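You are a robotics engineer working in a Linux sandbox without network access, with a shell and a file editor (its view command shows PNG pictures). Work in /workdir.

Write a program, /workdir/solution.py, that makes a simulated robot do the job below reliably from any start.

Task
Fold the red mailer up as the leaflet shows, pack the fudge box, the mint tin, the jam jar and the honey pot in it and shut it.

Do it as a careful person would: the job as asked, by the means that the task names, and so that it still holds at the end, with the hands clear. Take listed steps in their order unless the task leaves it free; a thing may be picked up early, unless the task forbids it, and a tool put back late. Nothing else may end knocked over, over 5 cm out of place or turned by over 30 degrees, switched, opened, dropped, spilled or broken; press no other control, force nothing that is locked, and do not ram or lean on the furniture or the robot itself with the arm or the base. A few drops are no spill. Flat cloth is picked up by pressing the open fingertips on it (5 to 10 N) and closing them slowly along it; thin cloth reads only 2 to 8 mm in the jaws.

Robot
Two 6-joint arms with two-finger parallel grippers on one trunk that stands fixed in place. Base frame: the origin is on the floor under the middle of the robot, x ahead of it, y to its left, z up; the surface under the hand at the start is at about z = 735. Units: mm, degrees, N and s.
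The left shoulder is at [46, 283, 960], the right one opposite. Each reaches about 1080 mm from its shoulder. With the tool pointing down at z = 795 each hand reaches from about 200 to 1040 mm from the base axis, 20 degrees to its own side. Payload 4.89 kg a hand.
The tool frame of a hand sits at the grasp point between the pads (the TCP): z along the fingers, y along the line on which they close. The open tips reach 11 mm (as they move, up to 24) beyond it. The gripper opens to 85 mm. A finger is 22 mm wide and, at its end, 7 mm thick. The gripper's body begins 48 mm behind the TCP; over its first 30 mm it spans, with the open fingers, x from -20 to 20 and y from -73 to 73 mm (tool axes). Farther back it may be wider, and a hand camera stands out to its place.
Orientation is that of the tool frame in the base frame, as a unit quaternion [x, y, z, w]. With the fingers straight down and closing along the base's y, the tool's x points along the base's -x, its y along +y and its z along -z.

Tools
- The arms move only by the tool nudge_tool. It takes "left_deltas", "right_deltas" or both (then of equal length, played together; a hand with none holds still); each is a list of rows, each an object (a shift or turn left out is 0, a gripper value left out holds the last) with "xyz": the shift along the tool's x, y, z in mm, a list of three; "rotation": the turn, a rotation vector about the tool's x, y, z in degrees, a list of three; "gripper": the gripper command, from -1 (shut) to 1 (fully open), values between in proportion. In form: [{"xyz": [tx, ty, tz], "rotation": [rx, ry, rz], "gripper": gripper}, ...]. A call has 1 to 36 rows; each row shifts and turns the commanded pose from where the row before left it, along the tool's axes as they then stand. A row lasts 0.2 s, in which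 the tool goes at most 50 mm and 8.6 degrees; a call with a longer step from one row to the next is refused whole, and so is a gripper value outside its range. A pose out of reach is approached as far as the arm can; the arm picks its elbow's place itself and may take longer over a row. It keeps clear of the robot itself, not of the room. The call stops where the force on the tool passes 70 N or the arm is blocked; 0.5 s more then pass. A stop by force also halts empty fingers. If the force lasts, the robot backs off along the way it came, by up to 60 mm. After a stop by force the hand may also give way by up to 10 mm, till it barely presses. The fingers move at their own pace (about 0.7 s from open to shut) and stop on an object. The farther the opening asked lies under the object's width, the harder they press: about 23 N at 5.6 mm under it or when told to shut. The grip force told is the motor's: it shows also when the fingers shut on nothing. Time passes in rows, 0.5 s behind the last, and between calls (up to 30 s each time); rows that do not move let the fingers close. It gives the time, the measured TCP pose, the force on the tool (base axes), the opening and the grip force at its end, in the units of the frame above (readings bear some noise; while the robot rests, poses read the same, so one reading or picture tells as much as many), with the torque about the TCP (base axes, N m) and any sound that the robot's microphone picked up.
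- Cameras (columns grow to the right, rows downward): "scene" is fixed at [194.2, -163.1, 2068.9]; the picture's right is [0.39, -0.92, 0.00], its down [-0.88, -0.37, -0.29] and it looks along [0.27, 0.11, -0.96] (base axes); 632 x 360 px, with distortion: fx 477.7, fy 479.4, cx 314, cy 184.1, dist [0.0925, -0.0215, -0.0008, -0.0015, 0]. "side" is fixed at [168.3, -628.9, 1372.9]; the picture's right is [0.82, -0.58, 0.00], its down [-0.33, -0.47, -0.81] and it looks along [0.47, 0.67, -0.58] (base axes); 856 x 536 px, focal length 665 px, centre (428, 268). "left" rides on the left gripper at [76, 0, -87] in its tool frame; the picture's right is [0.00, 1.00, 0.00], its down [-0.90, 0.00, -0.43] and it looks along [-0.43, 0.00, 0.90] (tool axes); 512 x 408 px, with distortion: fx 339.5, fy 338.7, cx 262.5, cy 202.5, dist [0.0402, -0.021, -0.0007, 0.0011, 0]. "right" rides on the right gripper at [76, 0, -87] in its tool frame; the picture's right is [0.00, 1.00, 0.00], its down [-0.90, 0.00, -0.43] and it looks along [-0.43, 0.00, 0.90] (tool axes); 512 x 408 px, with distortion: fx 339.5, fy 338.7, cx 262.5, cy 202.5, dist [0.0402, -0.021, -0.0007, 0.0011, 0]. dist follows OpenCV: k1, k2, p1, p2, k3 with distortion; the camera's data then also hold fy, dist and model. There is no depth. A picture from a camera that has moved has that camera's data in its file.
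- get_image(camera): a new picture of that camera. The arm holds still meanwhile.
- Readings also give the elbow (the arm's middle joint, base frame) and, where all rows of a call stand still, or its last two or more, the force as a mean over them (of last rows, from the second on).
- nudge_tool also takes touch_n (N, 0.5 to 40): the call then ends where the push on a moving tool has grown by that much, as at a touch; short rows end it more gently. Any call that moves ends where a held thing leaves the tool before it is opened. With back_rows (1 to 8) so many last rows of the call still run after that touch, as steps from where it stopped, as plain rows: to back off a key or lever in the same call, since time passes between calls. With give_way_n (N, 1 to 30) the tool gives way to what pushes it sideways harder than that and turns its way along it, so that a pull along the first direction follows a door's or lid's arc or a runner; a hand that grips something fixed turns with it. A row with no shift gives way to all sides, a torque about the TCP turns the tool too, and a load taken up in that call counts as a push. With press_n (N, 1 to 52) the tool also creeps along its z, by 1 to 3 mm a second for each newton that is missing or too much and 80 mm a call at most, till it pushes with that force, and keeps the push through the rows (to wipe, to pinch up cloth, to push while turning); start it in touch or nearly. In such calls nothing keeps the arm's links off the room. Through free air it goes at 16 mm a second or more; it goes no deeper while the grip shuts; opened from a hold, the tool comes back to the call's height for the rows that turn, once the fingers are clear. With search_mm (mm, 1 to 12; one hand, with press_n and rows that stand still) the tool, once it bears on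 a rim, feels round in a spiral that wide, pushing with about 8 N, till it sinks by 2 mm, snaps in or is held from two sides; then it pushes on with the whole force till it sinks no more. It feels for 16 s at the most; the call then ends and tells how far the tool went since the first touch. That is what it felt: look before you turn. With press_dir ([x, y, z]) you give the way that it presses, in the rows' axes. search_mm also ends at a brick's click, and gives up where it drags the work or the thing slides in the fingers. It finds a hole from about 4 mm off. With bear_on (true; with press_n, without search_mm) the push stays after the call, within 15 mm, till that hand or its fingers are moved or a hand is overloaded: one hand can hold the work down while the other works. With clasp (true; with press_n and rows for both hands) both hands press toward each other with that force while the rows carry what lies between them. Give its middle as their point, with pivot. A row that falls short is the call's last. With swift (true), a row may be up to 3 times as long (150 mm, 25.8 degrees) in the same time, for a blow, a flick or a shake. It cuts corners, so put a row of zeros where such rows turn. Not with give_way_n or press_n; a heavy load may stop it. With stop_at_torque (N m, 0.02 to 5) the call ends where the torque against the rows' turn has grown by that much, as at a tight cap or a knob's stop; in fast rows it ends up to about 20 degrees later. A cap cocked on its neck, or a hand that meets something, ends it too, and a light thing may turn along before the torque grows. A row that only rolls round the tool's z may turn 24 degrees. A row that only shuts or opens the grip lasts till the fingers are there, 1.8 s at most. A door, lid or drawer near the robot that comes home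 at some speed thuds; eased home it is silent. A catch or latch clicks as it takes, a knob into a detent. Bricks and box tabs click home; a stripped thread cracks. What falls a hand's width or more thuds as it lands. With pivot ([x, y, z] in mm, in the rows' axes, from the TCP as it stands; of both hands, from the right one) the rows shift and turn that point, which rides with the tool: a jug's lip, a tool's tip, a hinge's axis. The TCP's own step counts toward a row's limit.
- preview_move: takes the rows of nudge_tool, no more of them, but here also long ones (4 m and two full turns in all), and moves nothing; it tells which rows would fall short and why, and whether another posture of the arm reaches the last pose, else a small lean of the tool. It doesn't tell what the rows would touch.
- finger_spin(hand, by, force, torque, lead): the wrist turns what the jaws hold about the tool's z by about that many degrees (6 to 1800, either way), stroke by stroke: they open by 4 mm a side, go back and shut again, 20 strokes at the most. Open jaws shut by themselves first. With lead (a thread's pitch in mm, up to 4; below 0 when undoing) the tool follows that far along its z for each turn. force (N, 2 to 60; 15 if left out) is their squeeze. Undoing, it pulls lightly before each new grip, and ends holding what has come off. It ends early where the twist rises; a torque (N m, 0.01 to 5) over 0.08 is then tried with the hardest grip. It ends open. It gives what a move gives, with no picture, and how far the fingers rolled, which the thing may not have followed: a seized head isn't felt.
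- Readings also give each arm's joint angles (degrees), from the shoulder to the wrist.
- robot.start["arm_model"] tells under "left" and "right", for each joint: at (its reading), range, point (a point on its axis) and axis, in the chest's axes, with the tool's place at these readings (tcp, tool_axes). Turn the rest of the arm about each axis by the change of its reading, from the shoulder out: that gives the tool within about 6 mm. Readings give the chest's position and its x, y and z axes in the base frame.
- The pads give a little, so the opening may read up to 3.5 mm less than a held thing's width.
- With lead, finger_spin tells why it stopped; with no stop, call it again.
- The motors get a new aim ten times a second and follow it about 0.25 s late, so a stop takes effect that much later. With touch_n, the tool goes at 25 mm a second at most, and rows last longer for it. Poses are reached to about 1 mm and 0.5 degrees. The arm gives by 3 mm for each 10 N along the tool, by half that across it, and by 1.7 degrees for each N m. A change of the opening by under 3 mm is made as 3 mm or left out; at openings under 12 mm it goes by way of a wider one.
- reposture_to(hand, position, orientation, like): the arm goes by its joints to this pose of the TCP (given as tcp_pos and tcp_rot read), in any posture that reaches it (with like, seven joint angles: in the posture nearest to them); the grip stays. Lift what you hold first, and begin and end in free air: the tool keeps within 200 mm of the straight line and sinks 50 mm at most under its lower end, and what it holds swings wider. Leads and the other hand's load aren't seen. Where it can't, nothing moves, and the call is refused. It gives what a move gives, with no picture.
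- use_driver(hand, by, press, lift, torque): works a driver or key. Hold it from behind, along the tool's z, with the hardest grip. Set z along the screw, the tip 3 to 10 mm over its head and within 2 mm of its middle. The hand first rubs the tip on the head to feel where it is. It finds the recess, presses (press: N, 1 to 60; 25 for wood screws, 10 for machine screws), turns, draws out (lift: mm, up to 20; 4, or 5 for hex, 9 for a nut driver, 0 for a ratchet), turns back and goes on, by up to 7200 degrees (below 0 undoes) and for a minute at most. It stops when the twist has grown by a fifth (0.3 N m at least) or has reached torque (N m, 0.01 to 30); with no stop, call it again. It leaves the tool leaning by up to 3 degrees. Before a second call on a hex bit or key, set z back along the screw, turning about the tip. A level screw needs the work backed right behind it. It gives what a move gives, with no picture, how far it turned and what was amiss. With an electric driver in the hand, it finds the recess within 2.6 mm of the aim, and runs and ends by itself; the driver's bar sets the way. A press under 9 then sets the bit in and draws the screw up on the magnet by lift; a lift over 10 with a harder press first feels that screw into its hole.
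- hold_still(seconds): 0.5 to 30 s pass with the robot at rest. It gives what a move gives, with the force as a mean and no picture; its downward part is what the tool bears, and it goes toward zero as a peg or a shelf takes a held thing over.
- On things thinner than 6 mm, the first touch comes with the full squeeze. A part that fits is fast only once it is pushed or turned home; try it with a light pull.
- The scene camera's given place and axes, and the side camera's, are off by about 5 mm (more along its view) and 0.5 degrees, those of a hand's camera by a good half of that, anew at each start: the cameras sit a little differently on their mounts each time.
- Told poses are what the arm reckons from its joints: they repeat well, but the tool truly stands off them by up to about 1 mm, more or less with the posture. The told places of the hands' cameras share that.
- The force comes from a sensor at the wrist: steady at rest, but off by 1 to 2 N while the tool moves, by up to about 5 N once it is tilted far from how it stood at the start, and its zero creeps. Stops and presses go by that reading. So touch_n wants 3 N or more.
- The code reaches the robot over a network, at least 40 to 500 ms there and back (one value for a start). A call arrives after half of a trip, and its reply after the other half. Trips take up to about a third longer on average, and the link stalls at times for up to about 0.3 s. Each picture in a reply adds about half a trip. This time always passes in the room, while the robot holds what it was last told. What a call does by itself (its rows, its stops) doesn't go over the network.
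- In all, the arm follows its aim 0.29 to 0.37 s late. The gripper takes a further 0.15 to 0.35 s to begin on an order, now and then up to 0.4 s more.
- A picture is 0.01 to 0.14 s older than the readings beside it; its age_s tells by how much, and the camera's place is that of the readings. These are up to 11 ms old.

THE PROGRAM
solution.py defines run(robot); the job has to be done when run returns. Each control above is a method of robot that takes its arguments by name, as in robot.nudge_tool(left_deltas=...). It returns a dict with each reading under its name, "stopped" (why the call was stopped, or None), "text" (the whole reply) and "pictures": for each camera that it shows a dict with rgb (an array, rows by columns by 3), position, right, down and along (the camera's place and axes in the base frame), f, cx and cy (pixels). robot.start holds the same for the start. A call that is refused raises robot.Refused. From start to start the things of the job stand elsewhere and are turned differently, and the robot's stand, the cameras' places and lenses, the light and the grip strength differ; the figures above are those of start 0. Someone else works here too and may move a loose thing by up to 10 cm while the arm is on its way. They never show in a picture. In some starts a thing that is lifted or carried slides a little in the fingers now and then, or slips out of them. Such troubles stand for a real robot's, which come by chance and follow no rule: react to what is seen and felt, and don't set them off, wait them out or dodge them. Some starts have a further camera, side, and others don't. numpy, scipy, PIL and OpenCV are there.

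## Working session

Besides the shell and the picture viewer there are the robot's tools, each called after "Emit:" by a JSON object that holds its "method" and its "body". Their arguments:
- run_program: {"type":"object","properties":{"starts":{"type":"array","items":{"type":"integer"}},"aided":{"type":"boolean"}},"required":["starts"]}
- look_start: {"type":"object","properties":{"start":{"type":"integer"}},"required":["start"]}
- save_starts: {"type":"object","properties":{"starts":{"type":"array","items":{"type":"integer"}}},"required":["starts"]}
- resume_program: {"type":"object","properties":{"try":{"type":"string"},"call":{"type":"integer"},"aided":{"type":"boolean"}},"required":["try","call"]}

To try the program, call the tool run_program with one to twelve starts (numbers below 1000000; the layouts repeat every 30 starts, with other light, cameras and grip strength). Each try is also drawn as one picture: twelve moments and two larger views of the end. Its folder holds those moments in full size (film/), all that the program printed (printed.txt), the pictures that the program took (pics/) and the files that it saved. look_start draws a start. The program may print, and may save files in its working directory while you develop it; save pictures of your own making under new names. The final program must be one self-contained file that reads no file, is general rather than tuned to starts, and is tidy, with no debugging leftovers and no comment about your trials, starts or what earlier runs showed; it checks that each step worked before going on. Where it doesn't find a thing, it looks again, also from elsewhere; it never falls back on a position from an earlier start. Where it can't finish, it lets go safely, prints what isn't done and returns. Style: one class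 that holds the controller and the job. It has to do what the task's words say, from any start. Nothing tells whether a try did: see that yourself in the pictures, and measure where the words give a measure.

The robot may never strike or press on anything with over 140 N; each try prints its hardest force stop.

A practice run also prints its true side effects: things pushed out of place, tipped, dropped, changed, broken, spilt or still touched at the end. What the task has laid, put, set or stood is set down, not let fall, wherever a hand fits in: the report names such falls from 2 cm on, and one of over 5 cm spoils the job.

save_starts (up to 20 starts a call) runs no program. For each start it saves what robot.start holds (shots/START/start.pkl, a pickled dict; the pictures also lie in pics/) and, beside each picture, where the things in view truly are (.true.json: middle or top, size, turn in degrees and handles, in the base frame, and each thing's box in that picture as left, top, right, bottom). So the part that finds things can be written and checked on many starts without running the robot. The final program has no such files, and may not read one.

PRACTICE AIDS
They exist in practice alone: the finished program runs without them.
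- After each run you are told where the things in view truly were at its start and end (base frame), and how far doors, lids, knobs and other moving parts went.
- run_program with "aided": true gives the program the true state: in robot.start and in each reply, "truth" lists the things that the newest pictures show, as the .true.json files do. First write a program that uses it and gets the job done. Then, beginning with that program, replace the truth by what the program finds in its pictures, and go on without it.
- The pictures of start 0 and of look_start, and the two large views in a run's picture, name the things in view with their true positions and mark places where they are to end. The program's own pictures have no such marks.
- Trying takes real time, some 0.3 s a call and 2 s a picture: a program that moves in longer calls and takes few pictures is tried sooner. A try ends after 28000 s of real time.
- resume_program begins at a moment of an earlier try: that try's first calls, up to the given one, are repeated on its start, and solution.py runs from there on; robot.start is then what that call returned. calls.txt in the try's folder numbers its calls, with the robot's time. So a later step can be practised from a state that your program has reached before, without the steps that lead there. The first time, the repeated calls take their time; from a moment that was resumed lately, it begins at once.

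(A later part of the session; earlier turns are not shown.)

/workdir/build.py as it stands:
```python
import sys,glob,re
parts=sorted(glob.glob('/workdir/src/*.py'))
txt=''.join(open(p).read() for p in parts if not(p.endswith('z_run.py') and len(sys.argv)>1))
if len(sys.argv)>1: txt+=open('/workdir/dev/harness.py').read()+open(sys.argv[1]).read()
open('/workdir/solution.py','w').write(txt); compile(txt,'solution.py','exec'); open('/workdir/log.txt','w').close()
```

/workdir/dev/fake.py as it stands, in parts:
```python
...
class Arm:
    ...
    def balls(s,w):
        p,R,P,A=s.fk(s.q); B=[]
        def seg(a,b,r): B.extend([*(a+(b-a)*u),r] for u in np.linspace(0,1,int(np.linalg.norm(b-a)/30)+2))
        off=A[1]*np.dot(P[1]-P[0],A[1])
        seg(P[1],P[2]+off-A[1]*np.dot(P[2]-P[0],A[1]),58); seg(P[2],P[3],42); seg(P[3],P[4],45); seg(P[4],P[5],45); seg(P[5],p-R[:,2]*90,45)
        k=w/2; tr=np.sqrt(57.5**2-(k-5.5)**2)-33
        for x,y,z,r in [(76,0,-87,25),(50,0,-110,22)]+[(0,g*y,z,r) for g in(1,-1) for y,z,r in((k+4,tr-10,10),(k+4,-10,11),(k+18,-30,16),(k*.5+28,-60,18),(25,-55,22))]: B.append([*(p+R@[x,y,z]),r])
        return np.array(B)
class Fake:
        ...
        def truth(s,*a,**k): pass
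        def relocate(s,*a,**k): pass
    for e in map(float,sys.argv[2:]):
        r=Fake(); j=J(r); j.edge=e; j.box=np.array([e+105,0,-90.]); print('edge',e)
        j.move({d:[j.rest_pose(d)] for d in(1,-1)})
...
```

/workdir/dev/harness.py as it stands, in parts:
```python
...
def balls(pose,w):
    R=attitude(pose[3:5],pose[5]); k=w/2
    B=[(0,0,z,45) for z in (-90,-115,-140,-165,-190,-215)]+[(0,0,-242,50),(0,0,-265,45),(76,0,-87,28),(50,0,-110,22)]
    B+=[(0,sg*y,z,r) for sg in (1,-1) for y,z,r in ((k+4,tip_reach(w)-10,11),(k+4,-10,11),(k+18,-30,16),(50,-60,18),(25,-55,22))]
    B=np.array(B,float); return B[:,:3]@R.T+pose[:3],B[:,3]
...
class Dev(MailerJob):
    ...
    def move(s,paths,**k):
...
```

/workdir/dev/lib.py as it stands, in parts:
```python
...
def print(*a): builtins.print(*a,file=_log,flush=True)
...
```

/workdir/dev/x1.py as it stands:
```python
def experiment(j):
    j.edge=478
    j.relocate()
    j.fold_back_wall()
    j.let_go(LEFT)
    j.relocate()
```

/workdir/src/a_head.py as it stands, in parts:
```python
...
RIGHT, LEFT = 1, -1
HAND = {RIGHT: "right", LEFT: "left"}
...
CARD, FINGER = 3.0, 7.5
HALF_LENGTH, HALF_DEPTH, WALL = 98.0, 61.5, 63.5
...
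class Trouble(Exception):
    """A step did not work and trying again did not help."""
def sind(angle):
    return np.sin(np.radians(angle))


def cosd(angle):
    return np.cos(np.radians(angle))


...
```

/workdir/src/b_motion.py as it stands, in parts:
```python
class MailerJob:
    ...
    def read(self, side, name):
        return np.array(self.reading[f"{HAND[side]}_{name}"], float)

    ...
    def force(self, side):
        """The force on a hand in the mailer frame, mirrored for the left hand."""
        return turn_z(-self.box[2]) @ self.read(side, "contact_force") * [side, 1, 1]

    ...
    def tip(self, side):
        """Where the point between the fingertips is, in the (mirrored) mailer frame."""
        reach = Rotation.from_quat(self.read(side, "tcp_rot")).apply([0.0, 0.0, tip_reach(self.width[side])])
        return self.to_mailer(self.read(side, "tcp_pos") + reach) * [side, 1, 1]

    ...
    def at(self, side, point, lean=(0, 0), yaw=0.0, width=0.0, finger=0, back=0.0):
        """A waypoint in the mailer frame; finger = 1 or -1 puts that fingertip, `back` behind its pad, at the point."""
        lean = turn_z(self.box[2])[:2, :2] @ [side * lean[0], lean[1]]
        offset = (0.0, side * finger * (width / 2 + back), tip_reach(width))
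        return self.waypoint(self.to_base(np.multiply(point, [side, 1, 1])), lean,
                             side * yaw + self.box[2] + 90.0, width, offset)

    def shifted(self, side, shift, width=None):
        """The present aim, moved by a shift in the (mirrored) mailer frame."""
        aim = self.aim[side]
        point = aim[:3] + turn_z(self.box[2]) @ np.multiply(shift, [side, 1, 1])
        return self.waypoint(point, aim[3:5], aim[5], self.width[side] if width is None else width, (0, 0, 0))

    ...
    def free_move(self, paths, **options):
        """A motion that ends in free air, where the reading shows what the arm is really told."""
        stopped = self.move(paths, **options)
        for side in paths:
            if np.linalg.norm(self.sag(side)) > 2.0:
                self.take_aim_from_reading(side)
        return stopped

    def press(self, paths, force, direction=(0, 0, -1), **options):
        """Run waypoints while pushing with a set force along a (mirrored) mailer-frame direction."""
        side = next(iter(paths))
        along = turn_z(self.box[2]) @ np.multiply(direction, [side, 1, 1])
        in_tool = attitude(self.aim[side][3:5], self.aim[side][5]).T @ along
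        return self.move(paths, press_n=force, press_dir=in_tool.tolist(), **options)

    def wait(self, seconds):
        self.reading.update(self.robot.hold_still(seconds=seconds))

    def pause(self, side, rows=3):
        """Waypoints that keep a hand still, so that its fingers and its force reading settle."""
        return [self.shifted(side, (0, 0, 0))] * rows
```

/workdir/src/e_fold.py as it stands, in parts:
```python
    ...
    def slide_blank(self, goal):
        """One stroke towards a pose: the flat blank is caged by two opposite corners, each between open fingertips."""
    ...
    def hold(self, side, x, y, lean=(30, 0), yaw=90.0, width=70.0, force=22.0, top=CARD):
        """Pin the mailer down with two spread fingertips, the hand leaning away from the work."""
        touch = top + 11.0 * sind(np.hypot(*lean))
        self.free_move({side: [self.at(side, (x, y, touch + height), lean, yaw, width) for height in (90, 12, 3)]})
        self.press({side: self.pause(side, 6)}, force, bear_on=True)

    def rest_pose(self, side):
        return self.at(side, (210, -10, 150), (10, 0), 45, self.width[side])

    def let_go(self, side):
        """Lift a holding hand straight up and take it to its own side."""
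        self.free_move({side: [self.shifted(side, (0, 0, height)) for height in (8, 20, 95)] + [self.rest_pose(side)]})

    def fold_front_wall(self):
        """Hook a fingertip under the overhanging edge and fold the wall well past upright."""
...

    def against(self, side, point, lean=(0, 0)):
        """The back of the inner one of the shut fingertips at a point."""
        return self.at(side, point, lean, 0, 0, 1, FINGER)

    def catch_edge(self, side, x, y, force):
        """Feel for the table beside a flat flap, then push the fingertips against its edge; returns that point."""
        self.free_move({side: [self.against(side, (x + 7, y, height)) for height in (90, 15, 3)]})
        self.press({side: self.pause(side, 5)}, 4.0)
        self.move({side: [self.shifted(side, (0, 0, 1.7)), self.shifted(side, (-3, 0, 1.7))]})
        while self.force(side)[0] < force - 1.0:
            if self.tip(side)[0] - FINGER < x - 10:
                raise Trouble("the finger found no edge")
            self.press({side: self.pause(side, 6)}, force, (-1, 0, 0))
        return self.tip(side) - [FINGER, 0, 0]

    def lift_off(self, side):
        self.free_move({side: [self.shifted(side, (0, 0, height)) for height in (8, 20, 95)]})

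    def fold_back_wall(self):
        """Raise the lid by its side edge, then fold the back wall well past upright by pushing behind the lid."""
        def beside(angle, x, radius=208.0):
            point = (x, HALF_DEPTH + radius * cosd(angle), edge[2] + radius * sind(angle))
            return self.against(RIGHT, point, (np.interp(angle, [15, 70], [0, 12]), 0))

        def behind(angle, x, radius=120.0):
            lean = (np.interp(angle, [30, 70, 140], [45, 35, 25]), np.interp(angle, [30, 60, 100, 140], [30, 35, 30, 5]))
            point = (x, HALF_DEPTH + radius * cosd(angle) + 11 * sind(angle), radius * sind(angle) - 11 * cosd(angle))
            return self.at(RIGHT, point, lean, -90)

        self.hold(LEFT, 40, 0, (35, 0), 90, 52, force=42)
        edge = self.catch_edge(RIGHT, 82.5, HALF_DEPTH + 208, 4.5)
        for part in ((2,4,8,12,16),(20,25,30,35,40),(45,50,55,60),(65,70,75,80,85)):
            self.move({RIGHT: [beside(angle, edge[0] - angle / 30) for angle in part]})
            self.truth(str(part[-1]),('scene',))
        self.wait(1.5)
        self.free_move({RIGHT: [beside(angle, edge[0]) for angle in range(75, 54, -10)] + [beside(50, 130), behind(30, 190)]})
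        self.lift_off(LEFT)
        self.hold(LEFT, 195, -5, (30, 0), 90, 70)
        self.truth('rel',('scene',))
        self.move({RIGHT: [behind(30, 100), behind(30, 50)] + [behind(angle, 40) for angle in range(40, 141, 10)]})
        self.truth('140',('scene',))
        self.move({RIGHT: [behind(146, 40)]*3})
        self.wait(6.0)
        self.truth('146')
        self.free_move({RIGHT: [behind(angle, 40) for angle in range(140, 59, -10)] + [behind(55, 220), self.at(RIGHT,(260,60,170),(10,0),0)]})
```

Emit:
{"method": "resume_program", "body": {"try": "027_start23", "call": 42, "aided": true}}

```text
start 23: the program ran to its end; ended at 130 s after 36 calls; force stops 0; side effects: none; picture: runs/031_start23/film.png
truly, at the start (base frame, mm): red mailer middle [612.0, -38.0, 736.0], turned -102.0 degrees; fudge box middle [820.0, -294.0, 746.0], turned 84.0 degrees; red mailer inside top [616.0, -39.0, 738.0], turned -102.0 degrees; mint tin middle [570.0, -405.0, 747.0], turned -159.0 degrees; jam jar middle [611.0, 277.0, 753.0], turned 24.0 degrees; honey pot middle [839.0, 176.0, 753.0], turned 43.0 degrees; red mailer left inner wall middle [653.0, 157.0, 736.0], turned to 0.0 degrees (shut 90.0, open 0.0); red mailer left wall top middle [646.0, 123.0, 736.0], turned to 0.0 degrees (shut 90.0, open 0.0); red mailer left front ear middle [548.0, 101.0, 736.0], turned to -0.0 degrees (shut 90.0, open 0.0); red mailer left outer wall middle [639.0, 89.0, 736.0], turned to 0.0 degrees (shut 90.0, open 0.0); red mailer right inner wall middle [570.0, -233.0, 736.0], turned to 0.0 degrees (shut 90.0, open 0.0); red mailer right wall top middle [577.0, -199.0, 736.0], turned to 0.0 degrees (shut 90.0, open 0.0); red mailer right outer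 wall middle [584.0, -165.0, 736.0], turned to 0.0 degrees (shut 90.0, open 0.0); red mailer left back ear middle [727.0, 63.0, 736.0], turned to 0.0 degrees (shut 90.0, open 0.0); red mailer right back ear middle [676.0, -177.0, 736.0], turned to 0.0 degrees (shut 90.0, open 0.0); red mailer right front ear middle [496.0, -138.0, 736.0], turned to -0.0 degrees (shut 90.0, open 0.0)
truly, at the end (base frame, mm): red mailer middle [587.0, -2.0, 737.0], turned -89.0 degrees; fudge box middle [820.0, -294.0, 746.0], turned 84.0 degrees; red mailer inside top [591.0, -1.0, 738.0], turned -89.0 degrees; mint tin middle [570.0, -405.0, 747.0], turned -159.0 degrees; jam jar middle [611.0, 277.0, 753.0], turned 24.0 degrees; honey pot middle [839.0, 176.0, 753.0], turned 43.0 degrees; red mailer left inner wall middle [582.0, 198.0, 737.0], turned to 0.2 degrees (shut 90.0, open 0.0); red mailer left front ear middle [518.0, 119.0, 766.0], turned to -0.6 degrees (shut 90.0, open 0.0); red mailer left wall top middle [583.0, 163.0, 737.0], turned to -0.1 degrees (shut 90.0, open 0.0); red mailer left outer wall middle [583.0, 128.0, 737.0], turned to -0.0 degrees (shut 90.0, open 0.0); red mailer right inner wall middle [591.0, -201.0, 737.0], turned to -0.0 degrees (shut 90.0, open 0.0); red mailer left back ear middle [675.0, 123.0, 737.0], turned to 0.1 degrees (shut 90.0, open 0.0); red mailer right wall top middle [590.0, -166.0, 737.0], turned to 0.0 degrees (shut 90.0, open 0.0); red mailer right back ear middle [681.0, -122.0, 737.0], turned to 0.1 degrees (shut 90.0, open 0.0); red mailer right outer wall middle [590.0, -132.0, 737.0], turned to -0.0 degrees (shut 90.0, open 0.0); red mailer right front ear middle [524.0, -125.0, 766.0], turned to -0.6 degrees (shut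 90.0, open 0.0)
truly, parts that move: red mailer left inner wall turns from 90 (shut) to 0 (open) degrees: 0 at the start, 0 to 0.2 on the way, 0.2 at the end; red mailer left wall top turns from 90 (shut) to 0 (open) degrees: 0 at the start, -0.2 to 0 on the way, -0.1 at the end; red mailer left front ear turns from 90 (shut) to 0 (open) degrees: -0 at the start, -0.6 to -0 on the way, -0.6 at the end; red mailer left outer wall turns from 90 (shut) to 0 (open) degrees: 0 at the start, 0 to 0.1 on the way, -0 at the end; red mailer right inner wall turns from 90 (shut) to 0 (open) degrees: 0 at the start, 0 to 0 on the way, -0 at the end; red mailer right wall top turns from 90 (shut) to 0 (open) degrees: 0 at the start, 0 to 0 on the way, 0 at the end; red mailer right outer wall turns from 90 (shut) to 0 (open) degrees: 0 at the start, 0 to 0 on the way, -0 at the end; red mailer left back ear turns from 90 (shut) to 0 (open) degrees: 0 at the start, 0 to 0.1 on the way, 0.1 at the end
```

```bash
cd /workdir && cat log.txt
```

```text
----------- 08:32:01
== locate [586.0, -2.0, 737.0] -89.0 tilt 0 
   box [585.7  -1.9 -88.8] 13
t70.1 L tip[39.9 -1.2 13. ] e[-0.1 -1.2 0.6] F[0.1 0. -0.5] w52.4 
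t72.6 L tip[39.7 0.2 7.7] e[-0. 0. 0.] F[-1. -5.6 41.3] w54.9 
t76.4 R tip[97.1 269.5  3. ] e[0.2 0.1 -0. ] F[-0.2 0.3 0.2] w0.0 
t78.1 R tip[97.1 270.3 -0.3] e[0. 0. 0.] F[1.3 -1.7 5.4] w0.0 
t79.3 R tip[95.1 270.7 -0.2] e[1.  0.4 -1.6] F[1.4 0.4 2.7] w0.0 
t81.2 R tip[92. 270.  -0.4] e[0. 0. 0.] F[2. 0.7 2.9] w0.0 
t83.2 R tip[89.6 270.1 -0.3] e[0. 0. 0.] F[2. 0.9 2.9] w0.0 
t85.1 R tip[88.2 270.6 -0.3] e[0. 0. 0.] F[4.7 1.4 2.9] w0.0 
t86.8 R tip[87.5 260.9 54.4] e[-0.2 -0.7 -2.6] F[2.3 1.4 -1.4] w0.0 
== 16 [586.0, -2.0, 736.0] -89.0 tilt 0 BW=9 FW=83 LID=8
t88.8 R tip[85.6 220.7 131.5] e[-1.2 -0.2 -1.2] F[-0.2 0.  0.1] w0.0 
== 40 [586.0, -2.0, 736.0] -89.0 tilt 0 FW=83
t90.5 R tip[84.9 165.2 177.5] e[-1.2 -0.3 -1. ] F[-1.2 0.3 0.1] w0.0 
== 60 [586.0, -2.0, 736.0] -89.0 tilt 0 FW=83
t92.5 R tip[84.  79.2 203.4] e[-1.3 -0.5 -1.9] F[-1.  0.1 -0.3] w0.0 
== 85 [586.0, -2.0, 736.0] -89.0 tilt 0 FW=83
t100.0 R tip[188.6 170.1 48.6] e[-1.4 -0.8 -1.9] F[0.1 1. 0.2] w0.0 
t102.4 L tip[39.7  0.3 102.3] e[0.3 0.2 0.2] F[-0.8 1.4 -1.2] w51.5 
t104.5 L tip[195.8 -5.3 11.2] e[0.7 -0.3 -0.5] F[0.2 0.7 -0.2] w70.7 
t106.4 L tip[195.4 -4.7  7.1] e[-0. 0. 0.] F[-1.7 -3. 21.8] w72.5 
== rel [586.0, -2.0, 737.0] -89.0 tilt 0 
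t110.4 R tip[40.9 -23.3 85.8] e[0.9 -0.  0.3] F[-0.7 0.6 -0.4] w0.0 
== 140 [586.0, -2.0, 737.0] -89.0 tilt 0 FW=83
t112.0 R tip[40.1 -31.6 75.7] e[0.1 0.2 -0.5] F[-0.6 0.7 -0.3] w0.0 
== 146 [586.0, -2.0, 737.0] -89.0 tilt 0 FW=83
t125.8 R tip[259.8 60. 170. ] e[-0.2 -0.  0. ] F[-0.3 0.3 -0.5] w0.0 
t129.6 L tip[210.4 -10.1 150.1] e[0.5 -0.3 0.1] F[-0.2 0.5 -1.2] w70.1 
== locate [587.0, -2.0, 737.0] -89.0 tilt 0 
   box [586.5  -1.7 -88.7] 13
real 86
```

```bash
cd /workdir && python3 - <<'E'
p='/workdir/src/e_fold.py'; s=open(p).read()
s=s.replace('''        self.move({side: [self.shifted(side, (0, 0, 1.7)), self.shifted(side, (-3, 0, 1.7))]})
        while self.force(side)[0] < force - 1.0:''','''        rise = self.force(side)[2] / 2.0
        self.move({side: [self.shifted(side, (0, 0, rise)), self.shifted(side, (-4, 0, rise))]})
        while self.force(side)[0] < force - 1.2:''')
s=s.replace('''        def beside(angle, x, radius=208.0):
            point = (x, HALF_DEPTH + radius * cosd(angle), edge[2] + radius * sind(angle))
            return self.against(RIGHT, point, (np.interp(angle, [15, 70], [0, 12]), 0))
''','''        def beside(angle, out=0.0, radius=212.0):
            x = self.tip(RIGHT)[0] - FINGER + out
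            return self.against(RIGHT, (x, HALF_DEPTH + radius * cosd(angle), radius * sind(angle)))
''')
a=s.index("        self.hold(LEFT, 40, 0, (35, 0)"); b=s.index("        self.lift_off(LEFT)\n        self.hold(LEFT, 195")
s=s[:a]+'''        self.hold(LEFT, 20, 25, (0, -10), 0, 84, force=42)
        self.catch_edge(RIGHT, 82.5, HALF_DEPTH + 212, 6.0)
        for part in ((1,2,4,7,10,13,16),(20,24,28,32,36,40),(44,48,52,56,60),(65,70,75,80,85)):
            self.press({RIGHT: [beside(angle) for angle in part]}, 6.0, (-1, 0, 0))
            self.truth(str(part[-1]),('scene',))
        self.wait(1.5)
        self.free_move({RIGHT: [beside(angle) for angle in range(75, 54, -10)] + [beside(50, 50), behind(30, 190)]})
'''+s[b:]
open(p,'w').write(s)
E
python3 build.py dev/x1.py; python3 dev/fake.py "j.force=lambda s:np.ones(3)*9; j.fold_back_wall(); j.let_go(LEFT)" 275 490
```

```text
edge 275.0
   [] {'left trunk x': 154, 'right trunk x': 154}
   ['hold:278', 'fold_back_wall:347'] {'left trunk x': 154, 'left j3': 12}
   ['hold:279', 'fold_back_wall:347'] {'left j3': 12}
   ['let_go:286'] {'left j3': 12, 'left trunk x': 148}
  robot time 56
edge 490.0
  robot time 56
```

Emit:
{"method": "resume_program", "body": {"try": "027_start23", "call": 42, "aided": true}}

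```text
start 23: the program ran to its end; ended at 129 s after 34 calls; force stops 0; side effects: none; picture: runs/032_start23/film.png
truly, at the start (base frame, mm): red mailer middle [612.0, -38.0, 736.0], turned -102.0 degrees; fudge box middle [820.0, -294.0, 746.0], turned 84.0 degrees; red mailer inside top [616.0, -39.0, 738.0], turned -102.0 degrees; mint tin middle [570.0, -405.0, 747.0], turned -159.0 degrees; jam jar middle [611.0, 277.0, 753.0], turned 24.0 degrees; honey pot middle [839.0, 176.0, 753.0], turned 43.0 degrees; red mailer left inner wall middle [653.0, 157.0, 736.0], turned to 0.0 degrees (shut 90.0, open 0.0); red mailer left wall top middle [646.0, 123.0, 736.0], turned to 0.0 degrees (shut 90.0, open 0.0); red mailer left front ear middle [548.0, 101.0, 736.0], turned to -0.0 degrees (shut 90.0, open 0.0); red mailer left outer wall middle [639.0, 89.0, 736.0], turned to 0.0 degrees (shut 90.0, open 0.0); red mailer right inner wall middle [570.0, -233.0, 736.0], turned to 0.0 degrees (shut 90.0, open 0.0); red mailer right wall top middle [577.0, -199.0, 736.0], turned to 0.0 degrees (shut 90.0, open 0.0); red mailer right outer wall middle [584.0, -165.0, 736.0], turned to 0.0 degrees (shut 90.0, open 0.0); red mailer left back ear middle [727.0, 63.0, 736.0], turned to 0.0 degrees (shut 90.0, open 0.0); red mailer right back ear middle [676.0, -177.0, 736.0], turned to 0.0 degrees (shut 90.0, open 0.0); red mailer right front ear middle [496.0, -138.0, 736.0], turned to -0.0 degrees (shut 90.0, open 0.0)
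truly, at the end (base frame, mm): red mailer middle [587.0, -2.0, 741.0], turned -88.0 degrees; fudge box middle [820.0, -294.0, 746.0], turned 84.0 degrees; red mailer inside top [591.0, -2.0, 743.0], turned -88.0 degrees; mint tin middle [570.0, -405.0, 747.0], turned -159.0 degrees; jam jar middle [611.0, 277.0, 753.0], turned 24.0 degrees; honey pot middle [839.0, 176.0, 753.0], turned 43.0 degrees; red mailer left inner wall middle [582.0, 197.0, 741.0], turned to 0.1 degrees (shut 90.0, open 0.0); red mailer left front ear middle [521.0, 118.0, 776.0], turned to -0.6 degrees (shut 90.0, open 0.0); red mailer left wall top middle [582.0, 163.0, 741.0], turned to -0.1 degrees (shut 90.0, open 0.0); red mailer left outer wall middle [583.0, 128.0, 741.0], turned to 0.0 degrees (shut 90.0, open 0.0); red mailer right inner wall middle [593.0, -201.0, 741.0], turned to -0.0 degrees (shut 90.0, open 0.0); red mailer left back ear middle [675.0, 123.0, 737.0], turned to 0.0 degrees (shut 90.0, open 0.0); red mailer right wall top middle [592.0, -167.0, 741.0], turned to 0.0 degrees (shut 90.0, open 0.0); red mailer right outer wall middle [591.0, -132.0, 741.0], turned to 0.0 degrees (shut 90.0, open 0.0); red mailer right front ear middle [527.0, -126.0, 776.0], turned to -0.6 degrees (shut 90.0, open 0.0); red mailer right back ear middle [682.0, -122.0, 737.0], turned to 0.1 degrees (shut 90.0, open 0.0)
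truly, parts that move: red mailer left inner wall turns from 90 (shut) to 0 (open) degrees: 0 at the start, 0 to 0.1 on the way, 0.1 at the end; red mailer left wall top turns from 90 (shut) to 0 (open) degrees: 0 at the start, -0.1 to 0 on the way, -0.1 at the end; red mailer left front ear turns from 90 (shut) to 0 (open) degrees: -0 at the start, -0.6 to -0 on the way, -0.6 at the end; red mailer left outer wall turns from 90 (shut) to 0 (open) degrees: 0 at the start, 0 to 0.5 on the way, 0 at the end; red mailer right inner wall turns from 90 (shut) to 0 (open) degrees: 0 at the start, 0 to 0 on the way, -0 at the end; red mailer right wall top turns from 90 (shut) to 0 (open) degrees: 0 at the start, 0 to 0 on the way, 0 at the end; red mailer right outer wall turns from 90 (shut) to 0 (open) degrees: 0 at the start, 0 to 0 on the way, 0 at the end; red mailer left back ear turns from 90 (shut) to 0 (open) degrees: 0 at the start, 0 to 0.1 on the way, 0 at the end
```

```bash
cd /workdir && cat log.txt
```

```text
----------- 08:34:50
== locate [586.0, -2.0, 737.0] -89.0 tilt 0 
   box [585.7  -1.9 -88.8] 13
t69.9 L tip[19.6 24.2 8.2] e[-0.4 -0.8 0.1] F[-0.2 0.5 0.1] w84.3 
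t72.4 L tip[18.9 24.4 3.4] e[-0. 0. 0.] F[5.3 -6.2 40.4] w85.9 
t76.2 R tip[97.4 273.9  3.8] e[0.5 0.5 0.8] F[-0.3 0. -0.3] w0.0 
t77.9 R tip[97.1 273.8 -0.3] e[0. 0. 0.] F[-0.1 -1.8 4.4] w0.0 
t79.1 R tip[93.4 274.2 -0.1] e[0.3 0.4 -2. ] F[0.7 0.3 0.9] w0.0 
t81.0 R tip[87.9 274.4 -0.3] e[0. 0. 0.] F[5.9 0.4 1.1] w0.0 
t83.2 R tip[87. 265.3 57.4] e[0. 0. 0.] F[4.  1.6 -1.7] w0.0 
== 16 [586.0, -2.0, 736.0] -88.0 tilt 0 BW=10 FW=83 LID=8
t85.3 R tip[84.1 223.1 137.8] e[0. 0. 0.] F[-0.3 0.3 -0.3] w0.0 
== 40 [587.0, -2.0, 736.0] -88.0 tilt 0 BW=5 FW=83
t87.2 R tip[73.3 167.7 183.3] e[0. 0. 0.] F[0.5 0.2 -0.5] w0.0 
== 60 [587.0, -2.0, 736.0] -88.0 tilt 0 BW=5 FW=83
!! hand clearance 34 at row 4/5
t89.2 R tip[65.4 80.1 211.3] e[0. 0. 0.] F[-0.2 -0.1 -0.4] w0.0 
== 85 [587.0, -2.0, 736.0] -88.0 tilt 0 BW=5 FW=83
t96.7 R tip[190.1 170.5 50.9] e[0.1 -0.5 0.3] F[0.1 0.8 0.5] w0.0 
t99.1 L tip[18.7 24.6 97. ] e[-0.2 0.1 -0.8] F[-0.1 0.5 -0.3] w84.3 
t103.5 L tip[195.2 -5.5 11.4] e[0.2 -0.5 -0.3] F[-0.5 1.3 -0.4] w70.4 
t105.4 L tip[195.2 -4.6  6.8] e[-0. 0. 0.] F[-1. -3.4 22.2] w72.5 
== rel [587.0, -2.0, 737.0] -88.0 tilt 0 
t109.3 R tip[39.7 -23.6 86.6] e[-0.1 -0.1 1. ] F[-0.7 0.7 -0.3] w0.0 
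== 140 [587.0, -2.0, 737.0] -88.0 tilt 0 BW=5 FW=83
t110.9 R tip[39.9 -32.2 77.2] e[0. -0.2 0.9] F[-0.4 0.4 0.2] w0.0 
== 146 [587.0, -2.0, 737.0] -88.0 tilt 0 BW=5 FW=83
t124.9 R tip[261.  59.4 169. ] e[1.1 -0.6 -1. ] F[-0.7 0.3 -0.2] w0.0 
t128.9 L tip[209.8 -10. 150.5] e[-0.2 -0.1 0.4] F[-0.2 0.7 -1.4] w70.4 
== locate [587.0, -2.0, 741.0] -88.0 tilt 5 
   box [587.1  -2.  -88.4] 13
real 96
```

```bash
cd /workdir && python3 - <<'E'
p='/workdir/src/e_fold.py'; s=open(p).read()
s=s[:s.index('    def against(self')]
s+='''    def raise_edge(self, side, edge, facing, radius, angle):
        """Push the shut fingertips against a flat flap's outer edge and swing it up, so that it stays ajar.

        `facing` is the direction of the edge's outward normal, in degrees from x.
        """
        outward, edge = np.array([cosd(facing), sind(facing), 0.0]), np.r_[edge, 0.0]

        def against(point, out=0.0, height=0.0):
            return self.at(side, point + out * outward + [0, 0, height], (0, 0), facing, 0, 1, FINGER)

        self.free_move({side: [against(edge, 7, height) for height in (90, 15, 3)]})
        self.press({side: self.pause(side, 5)}, 4.0)
        rise = np.array([0, 0, self.force(side)[2] / 2.0])
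        self.move({side: [self.shifted(side, rise), self.shifted(side, rise - 4 * outward)]})
        while self.force(side) @ outward < 4.8:
            if (self.tip(side) - edge) @ outward < FINGER - 10:
                raise Trouble("the fingers found no edge to push on")
            self.press({side: self.pause(side, 6)}, 6.0, -outward)
        start = self.tip(side) - FINGER * outward
        arc = [against(start, radius * (cosd(part) - 1), radius * sind(part)) for part in np.linspace(0, angle, 14)]
        self.move({side: arc[1:] + arc[-1:] * 12})
        self.truth('raised',('scene',))
        self.free_move({side: arc[::-2][:3] + [against(start, 3, 0.75 * radius), against(start, 3, radius + 10)]})

    def lift_off(self, side):
        self.free_move({side: [self.shifted(side, (0, 0, height)) for height in (8, 20, 95)]})

    def fold_back_wall(self):
        """Raise the lid by its tuck flap, then fold the back wall well past upright by pushing behind the lid."""
        def under(angle, x, radius=214.0):
            return self.at(RIGHT, (x, HALF_DEPTH + radius * cosd(angle), radius * sind(angle)), (52, 0), 0)

        def behind(angle, x, radius=120.0):
            lean = (np.interp(angle, [30, 70, 140], [45, 35, 25]), np.interp(angle, [30, 60, 100, 140], [30, 35, 30, 5]))
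            point = (x, HALF_DEPTH + radius * cosd(angle) + 11 * sind(angle), radius * sind(angle) - 11 * cosd(angle))
            return self.at(RIGHT, point, lean, -60)

        self.hold(LEFT, 30, 185, (30, 0))
        self.raise_edge(RIGHT, (45, 301), 90, 57, 70)
        self.free_move({RIGHT: [self.at(RIGHT, (130, 280, 70), (20, 0), 45), under(8, 120), under(2.4, 105)]})
        self.lift_off(LEFT)
        self.hold(LEFT, 45, 0, (35, 0), 90, 50, force=30)
        self.truth('tuck rel',('scene',))
        self.move({RIGHT: [under(2.4, 76), under(5, 68), under(9, 62), under(14, 58)]}, step=8.0)
        self.truth('14',('scene',))
        self.move({RIGHT: [under(angle, 56) for angle in range(20, 51, 6)]})
        self.truth('50',('scene',))
        self.move({RIGHT: [under(angle, 56) for angle in range(56, 87, 6)]})
        self.wait(1.0)
        self.truth('86',('scene',))
        self.free_move({RIGHT: [under(angle, 56) for angle in range(76, 25, -10)] + [behind(22, 110, 170)]})
        self.lift_off(LEFT)
        self.hold(LEFT, 195, -5, (30, 0), 90, 70)
        self.truth('rel',('scene',))
        self.move({RIGHT: [behind(25, 50)] + [behind(angle, 40) for angle in range(40, 141, 10)]})
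        self.truth('140',('scene',))
        self.move({RIGHT: [behind(146, 40)]*3})
        self.wait(6.0)
        self.truth('146')
        self.free_move({RIGHT: [behind(angle, 40) for angle in range(140, 59, -10)] + [behind(55, 220), self.at(RIGHT,(260,60,170),(10,0),0)]})
'''
open(p,'w').write(s)
E
python3 build.py dev/x1.py; python3 dev/fake.py "j.force=lambda s:np.ones(3)*9; j.fold_back_wall(); j.let_go(LEFT)" 275 479 490
```

```text
edge 275.0
   [] {'left trunk x': 154, 'right trunk x': 154}
   ['hold:278', 'fold_back_wall:361'] {'left trunk x': 154, 'left j3': 12}
   ['hold:279', 'fold_back_wall:361'] {'left j3': 12}
   ['let_go:286'] {'left j3': 12, 'left trunk x': 148}
  robot time 70
edge 479.0
   ['raise_edge:319', 'fold_back_wall:347'] {'right SHORT': -24, 'right j3': 0}
   ['raise_edge:320', 'fold_back_wall:347'] {'right j3': 12}
   ['raise_edge:322', 'fold_back_wall:347'] {'right j3': 12}
   ['raise_edge:331', 'fold_back_wall:347'] {'right j3': 0}
  robot time 70
edge 490.0
   ['raise_edge:319', 'fold_back_wall:347'] {'right SHORT': -133, 'right j3': 0}
   ['raise_edge:320', 'fold_back_wall:347'] {'right SHORT': -96, 'right j3': 1}
   ['raise_edge:322', 'fold_back_wall:347'] {'right SHORT': -101, 'right j3': 0}
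   ['raise_edge:329', 'fold_back_wall:347'] {'right SHORT': -18, 'right j3': 0}
   ['raise_edge:331', 'fold_back_wall:347'] {'right SHORT': -17, 'right j3': 0, 'right table': -1}
   ['fold_back_wall:348'] {'right j3': 8}
  robot time 70
```

```bash
cd /workdir && sed -i 's/for height in (90, 15, 3)\]})\n        self.press({side: self.pause(side, 5)}, 4.0)/X/' src/e_fold.py && python3 - <<'E'
p='/workdir/src/e_fold.py'; s=open(p).read()
s=s.replace("[against(edge, 7, height) for height in (90, 15, 3)]","[against(edge, -25, 85)] + [against(edge, 7, height) for height in (30, 12, 3)]")
s=s.replace("against(start, 3, 0.75 * radius), against(start, 3, radius + 10)","against(start, 0, 0.75 * radius), against(start, -15, radius + 10)")
s=s.replace("(45, 301)","(50, 301)")
open(p,'w').write(s)
p='/workdir/dev/fake.py'; s=open(p).read()
s=s.replace("np.array([e+105,0,-90.])","np.array([e+np.interp(e,[400,490],[105,85]),np.interp(e,[400,490],[0,-60]),-90.])"); open(p,'w').write(s)
open('/workdir/dev/x1.py','w').write('''def experiment(j):
    j.edge=478
    j.relocate()
    j.slide_blank((478+87,-55,-90))
    j.free_move({d:[j.rest_pose(d)] for d in HAND})
    j.relocate()
    j.fold_front_wall()
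    j.let_go(LEFT)
    j.relocate()
    j.fold_back_wall()
    j.let_go(LEFT)
    j.relocate()
''')
E
python3 build.py dev/x1.py; python3 dev/fake.py "j.force=lambda s:np.ones(3)*9; j.fold_front_wall(); j.let_go(LEFT); j.fold_back_wall(); j.let_go(LEFT)" 400 445 490
```

```text
edge 400.0
  robot time 100
edge 445.0
  robot time 100
edge 490.0
  robot time 100
```

Emit:
{"method": "resume_program", "body": {"try": "019_start23", "call": 30, "aided": true}}

```text
start 23: the program ran to its end; ended at 152 s after 61 calls; force stops 0; side effects: none; picture: runs/033_start23/film.png
truly, at the start (base frame, mm): red mailer middle [612.0, -38.0, 736.0], turned -102.0 degrees; fudge box middle [820.0, -294.0, 746.0], turned 84.0 degrees; red mailer inside top [616.0, -39.0, 738.0], turned -102.0 degrees; mint tin middle [570.0, -405.0, 747.0], turned -159.0 degrees; jam jar middle [611.0, 277.0, 753.0], turned 24.0 degrees; honey pot middle [839.0, 176.0, 753.0], turned 43.0 degrees; red mailer left inner wall middle [653.0, 157.0, 736.0], turned to 0.0 degrees (shut 90.0, open 0.0); red mailer left wall top middle [646.0, 123.0, 736.0], turned to 0.0 degrees (shut 90.0, open 0.0); red mailer left front ear middle [548.0, 101.0, 736.0], turned to -0.0 degrees (shut 90.0, open 0.0); red mailer left outer wall middle [639.0, 89.0, 736.0], turned to 0.0 degrees (shut 90.0, open 0.0); red mailer right inner wall middle [570.0, -233.0, 736.0], turned to 0.0 degrees (shut 90.0, open 0.0); red mailer right wall top middle [577.0, -199.0, 736.0], turned to 0.0 degrees (shut 90.0, open 0.0); red mailer right outer wall middle [584.0, -165.0, 736.0], turned to 0.0 degrees (shut 90.0, open 0.0); red mailer left back ear middle [727.0, 63.0, 736.0], turned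 to 0.0 degrees (shut 90.0, open 0.0); red mailer right back ear middle [676.0, -177.0, 736.0], turned to 0.0 degrees (shut 90.0, open 0.0); red mailer right front ear middle [496.0, -138.0, 736.0], turned to -0.0 degrees (shut 90.0, open 0.0)
truly, at the end (base frame, mm): red mailer middle [569.0, -55.0, 737.0], turned -88.0 degrees; fudge box middle [820.0, -292.0, 746.0], turned 84.0 degrees; red mailer inside top [573.0, -55.0, 738.0], turned -88.0 degrees; mint tin middle [570.0, -405.0, 747.0], turned -159.0 degrees; jam jar middle [611.0, 277.0, 753.0], turned 24.0 degrees; honey pot middle [839.0, 176.0, 753.0], turned 43.0 degrees; red mailer left inner wall middle [564.0, 144.0, 737.0], turned to 0.1 degrees (shut 90.0, open 0.0); red mailer left front ear middle [501.0, 65.0, 766.0], turned to -0.5 degrees (shut 90.0, open 0.0); red mailer left wall top middle [565.0, 110.0, 737.0], turned to -0.1 degrees (shut 90.0, open 0.0); red mailer left outer wall middle [566.0, 75.0, 737.0], turned to -0.0 degrees (shut 90.0, open 0.0); red mailer right inner wall middle [575.0, -254.0, 737.0], turned to -0.0 degrees (shut 90.0, open 0.0); red mailer left back ear middle [658.0, 70.0, 737.0], turned to 0.1 degrees (shut 90.0, open 0.0); red mailer right wall top middle [574.0, -220.0, 737.0], turned to 0.0 degrees (shut 90.0, open 0.0); red mailer right back ear middle [664.0, -175.0, 737.0], turned to 0.1 degrees (shut 90.0, open 0.0); red mailer right outer wall middle [573.0, -185.0, 737.0], turned to 0.0 degrees (shut 90.0, open 0.0); red mailer right front ear middle [507.0, -179.0, 766.0], turned to -0.5 degrees (shut 90.0, open 0.0)
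truly, parts that move: red mailer left inner wall turns from 90 (shut) to 0 (open) degrees: 0 at the start, 0 to 0.1 on the way, 0.1 at the end; red mailer left wall top turns from 90 (shut) to 0 (open) degrees: 0 at the start, -0.1 to 0 on the way, -0.1 at the end; red mailer left front ear turns from 90 (shut) to 0 (open) degrees: -0 at the start, -14.1 to -0 on the way, -0.5 at the end; red mailer left outer wall turns from 90 (shut) to 0 (open) degrees: 0 at the start, -0.1 to 0.3 on the way, -0 at the end; red mailer right inner wall turns from 90 (shut) to 0 (open) degrees: 0 at the start, 0 to 0 on the way, -0 at the end; red mailer right wall top turns from 90 (shut) to 0 (open) degrees: 0 at the start, 0 to 0 on the way, 0 at the end; red mailer right outer wall turns from 90 (shut) to 0 (open) degrees: 0 at the start, 0 to 0 on the way, 0 at the end; red mailer left back ear turns from 90 (shut) to 0 (open) degrees: 0 at the start, 0 to 0.1 on the way, 0.1 at the end
```

```bash
cd /workdir && cat log.txt
```

```text
----------- 08:38:58
== locate [584.0, -1.0, 737.0] -90.0 tilt 0 
   box [584.   -1.1 -89.6] 7
t34.9 R tip[75.1 294.2 12.1] e[-0.6 -0.1 0. ] F[-0.1 0.5 0.3] w58.3 L tip[222.3 -50.4 12. ] e[-0.4 -0.1 -0.1] F[-0.4 1. -0.7] w58.3 
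t37.4 R tip[125.9 269.3  0.1] e[-0.9 -0.1 0.7] F[-1.2 1.1 2.8] w58.3 L tip[164. -62.9 -0.4] e[-0.4 0.1 0.1] F[-0.2 -0.9 -0.5] w58.3 
t39.0 R tip[130.3 273.4 99.4] e[-0.5 0. -0.7] F[-0.4 0.5 -0.9] w58.3 L tip[168.3 -66.4 100.1] e[0. 0.6 0. ] F[0.3 1.1 -0.1] w58.3 
t42.1 R tip[208.6 -10. 149.7] e[-1.4 -0. -0.4] F[-0.2 0.5 -0.4] w58.3 L tip[210.3 -9.2 150.4] e[0.3 0.7 0.3] F[0.1 0.7 -0.5] w58.3 
== locate [566.0, -54.0, 737.0] -90.0 tilt 0 
   box [565.8 -54.  -89.7] 13
t45.1 R tip[148.2 -107.8 124.3] e[-1.8 -0.2 1. ] F[-0.6 -0.1 -0.7] w70.4 
t48.2 L tip[42.2 18.4 12.5] e[0.3 0.3 1.3] F[0.2 -0.6 -1.1] w62.3 
t50.2 L tip[41.7 18.3 6.6] e[-0. 0. 0.] F[2.5 -7.2 19.9] w63.5 
t51.9 R tip[66.5 -100.   5.3] e[0.5 -0.8 -0.4] F[-1.1 -0.3 -0.5] w70.4 
t53.4 R tip[66.6 -87.6  5.2] e[0.6 -1.4 -0.6] F[-0.5 -2.9 -1.4] w70.7 
t55.5 R tip[66.8 -83.7 38.3] e[0.7 -1.9 -1.6] F[1. -3.4 -4.8] w70.7 
!! hand clearance 34 at row 11/15
t59.3 R tip[65.8 12.5 31.4] e[-0.3 -1.6 4.1] F[-3.2 -5.7 10.4] w71.6 
!! hand clearance 34 at row 0/15
t69.6 R tip[210.5 -10.8 149.8] e[0.5 -0.8 -0.3] F[-0.6 0. -0.4] w70.4 
t73.7 L tip[210.3 -10.1 150.1] e[0.3 -0.2 0. ] F[0.1 1. -0.8] w62.3 
== locate [569.0, -55.0, 736.0] -88.0 tilt 0 
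   box [569.3 -55.2 -88.4] 13
t77.0 L tip[30.1 185.4 12.1] e[0.1 0.4 0.4] F[-0.  1.3 -1.1] w70.4 
t79.0 L tip[30. 185.8  6.6] e[-0. 0. 0.] F[-1.5 -2.1 21.8] w72.5 
t82.1 R tip[48.3 314.1  2.8] e[-1.8 -1.4 -0.2] F[0.  0.1 -0.1] w0.0 
t83.8 R tip[48.9 314.  -0.3] e[0. 0. 0.] F[0.2 0.2 3.7] w0.0 
t85.0 R tip[48.4 310.7 -0.4] e[-0.5 0.6 -2. ] F[0.3 1.9 2.2] w0.0 
t86.9 R tip[49. 307.  -0.2] e[0. 0. 0.] F[-0.7 3.  3.7] w0.0 
t88.8 R tip[48.9 306.5 -0.2] e[0. 0. 0.] F[0.2 5.1 3. ] w0.0 
t94.6 R tip[49. 267.7 52.3] e[0.1 -1.3 -1.1] F[-0.2 0.6 -0.3] w0.0 
== raised [569.0, -55.0, 737.0] -88.0 tilt 0 
t96.5 R tip[48.6 290.8 65. ] e[-0.3 -0.7 -1.8] F[0.  0.1 -0.8] w0.0 
t101.3 R tip[105.5 275.5 13.5] e[-0.  0.3 5.2] F[-2.7 0.5 15. ] w0.0 
t104.1 L tip[29.5 186.1 101.1] e[-0.2 0.3 0. ] F[-0.7 0.7 -1. ] w70.4 
t106.4 L tip[44.9 0.3 12.5] e[-0.2 0.3 0.1] F[-0.  1.4 -0.1] w50.5 
t108.4 L tip[45.  0.8 7.7] e[-0. 0. 0.] F[-0.1 -1.9 29. ] w52.1 
== tuck rel [569.0, -55.0, 736.0] -88.0 tilt 0 FW=83
t111.7 R tip[57.9 269.  50.9] e[-0. -0.1 -0.9] F[-1.2 0.4 -0.7] w0.0 
== 14 [569.0, -55.0, 736.0] -88.0 tilt 0 FW=83
t114.7 R tip[55.6 199.3 163.2] e[-0.4 0.3 -0.8] F[-1.4 0.2 -0.5] w0.0 
== 50 [569.0, -55.0, 736.0] -88.0 tilt 0 FW=83
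t116.9 R tip[55.6 77.1 211.7] e[-0.3 0.7 -1.8] F[-1.4 0.8 -0.5] w0.0 
== 86 [569.0, -55.0, 736.0] -88.0 tilt 0 FW=83
t122.9 R tip[110.1 224.2 52.2] e[0.1 0.9 -1.2] F[-0.4 0.8 0.7] w0.0 
t125.2 L tip[44.8  1. 102.3] e[-0.  0.2 0. ] F[-0.6 1.2 -1.6] w49.9 
t127.4 L tip[195.5 -5.2 12.2] e[0.5 -0.2 0.6] F[-0.1 1.1 -0.4] w70.1 
t129.3 L tip[195.4 -4.6  7.1] e[-0. 0. 0.] F[-1.5 -2.5 21.5] w71.6 
== rel [569.0, -55.0, 737.0] -88.0 tilt 0 
t132.9 R tip[40.2 -22.7 83.1] e[0.2 0.5 -2.4] F[-0.6 0.5 -0.4] w0.0 
== 140 [569.0, -55.0, 737.0] -88.0 tilt 0 FW=83
t134.6 R tip[40.1 -30.6 74.2] e[0.1 1.2 -2. ] F[-1.  0.5 -0.1] w0.0 
== 146 [569.0, -55.0, 737.0] -88.0 tilt 0 FW=83
t147.8 R tip[259.4 60.1 167.8] e[-0.6 0.1 -2.2] F[-0.4 0.3 -0.6] w0.0 
t151.8 L tip[210. -10.1 150.3] e[-0. -0.1 0.3] F[-0.9 -0.5 -0.3] w70.1 
== locate [569.0, -55.0, 737.0] -88.0 tilt 0 
   box [569.5 -55.1 -88.4] 13
real 142
```

```bash
cd /workdir && ls runs/033_start23/film runs/033_start23/pics; python3 - <<'E'
import cv2,glob,numpy as np
fs=sorted(glob.glob('runs/033_start23/pics/*scene.png'))
print(fs)
ims=[cv2.resize(cv2.imread(f)[60:280,170:450],None,fx=2.5,fy=2.5,interpolation=cv2.INTER_CUBIC) for f in fs[3:5]]
cv2.imwrite('v0.png',np.hstack(ims))
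E
```

```text
runs/033_start23/film:
00_31s.png
01_39s.png
02_53s.png
03_66s.png
04_79s.png
05_95s.png
06_108s.png
07_112s.png
08_125s.png
09_133s.png
10_149s.png
11_152s.png

runs/033_start23/pics:
037_scene.json
037_scene.png
038_side.json
038_side.png
044_scene.json
044_scene.png
045_side.json
045_side.png
062_scene.json
062_scene.png
063_side.json
063_side.png
075_scene.json
075_scene.png
084_scene.json
084_scene.png
086_scene.json
086_scene.png
088_scene.json
088_scene.png
091_scene.json
091_scene.png
098_scene.json
098_scene.png
100_scene.json
100_scene.png
104_scene.json
104_scene.png
105_side.json
105_side.png
110_scene.json
110_scene.png
111_side.json
111_side.png
['runs/033_start23/pics/037_scene.png', 'runs/033_start23/pics/044_scene.png', 'runs/033_start23/pics/062_scene.png', 'runs/033_start23/pics/075_scene.png', 'runs/033_start23/pics/084_scene.png', 'runs/033_start23/pics/086_scene.png', 'runs/033_start23/pics/088_scene.png', 'runs/033_start23/pics/091_scene.png', 'runs/033_start23/pics/098_scene.png', 'runs/033_start23/pics/100_scene.png', 'runs/033_start23/pics/104_scene.png', 'runs/033_start23/pics/110_scene.png']
```

View /workdir/v0.png

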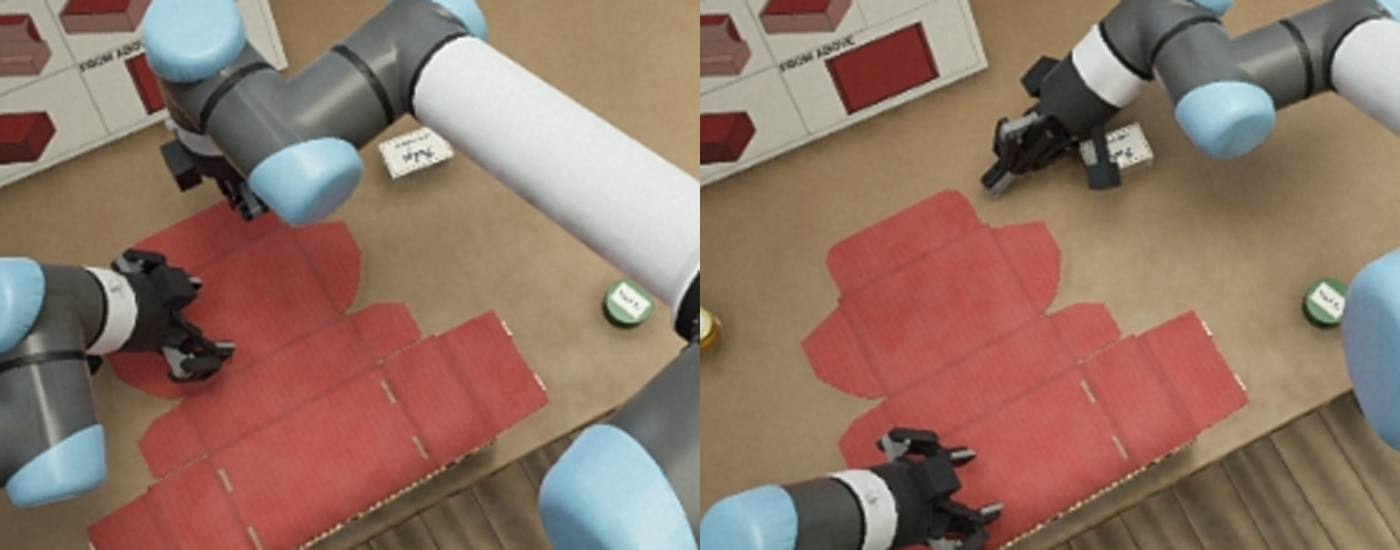

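```bash
cd /workdir && python3 - <<'E'
p='/workdir/src/e_fold.py'; s=open(p).read()
s=s.replace("@ outward < 4.8:","@ outward < 10.5:").replace("self.pause(side, 6)}, 6.0, -outward)","self.pause(side, 6)}, 13.0, -outward)")
s=s.replace("self.hold(LEFT, 30, 185, (30, 0))","self.hold(LEFT, 10, 185, (30, 0), force=36)")
s=s.replace("radius * sind(angle)), (52, 0), 0)","radius * sind(angle)), (45, 0), 0)")
open(p,'w').write(s)
p='/workdir/dev/fake.py'; s=open(p).read()
s=s.replace("(50,0,-110,22)]","(50,0,-110,22),(-48,0,-110,20)]").replace("(k*.5+28,-60,18)","(k*.25+44,-62,18)"); open(p,'w').write(s)
p='/workdir/dev/harness.py'; s=open(p).read()
s=s.replace("(50,0,-110,22)]","(50,0,-110,22),(-48,0,-110,20)]").replace("(50,-60,18)","(k*.25+44,-62,18)"); open(p,'w').write(s)
open('/workdir/dev/x1.py','w').write('''def experiment(j):
    j.edge=478
    j.relocate()
    j.fold_back_wall()
    j.let_go(LEFT)
    j.relocate()
''')
E
python3 build.py dev/x1.py; sed -n 46,56p runs/033_start23/calls.txt
```

```text
46 65.9 s hold_still
47 69.6 s nudge_tool
48 70.7 s nudge_tool
49 73.7 s nudge_tool
50 73.8 s get_image
51 74.0 s get_image
52 77.0 s nudge_tool
53 79.0 s nudge_tool
54 82.1 s nudge_tool
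55 83.8 s nudge_tool
56 85.0 s nudge_tool
```

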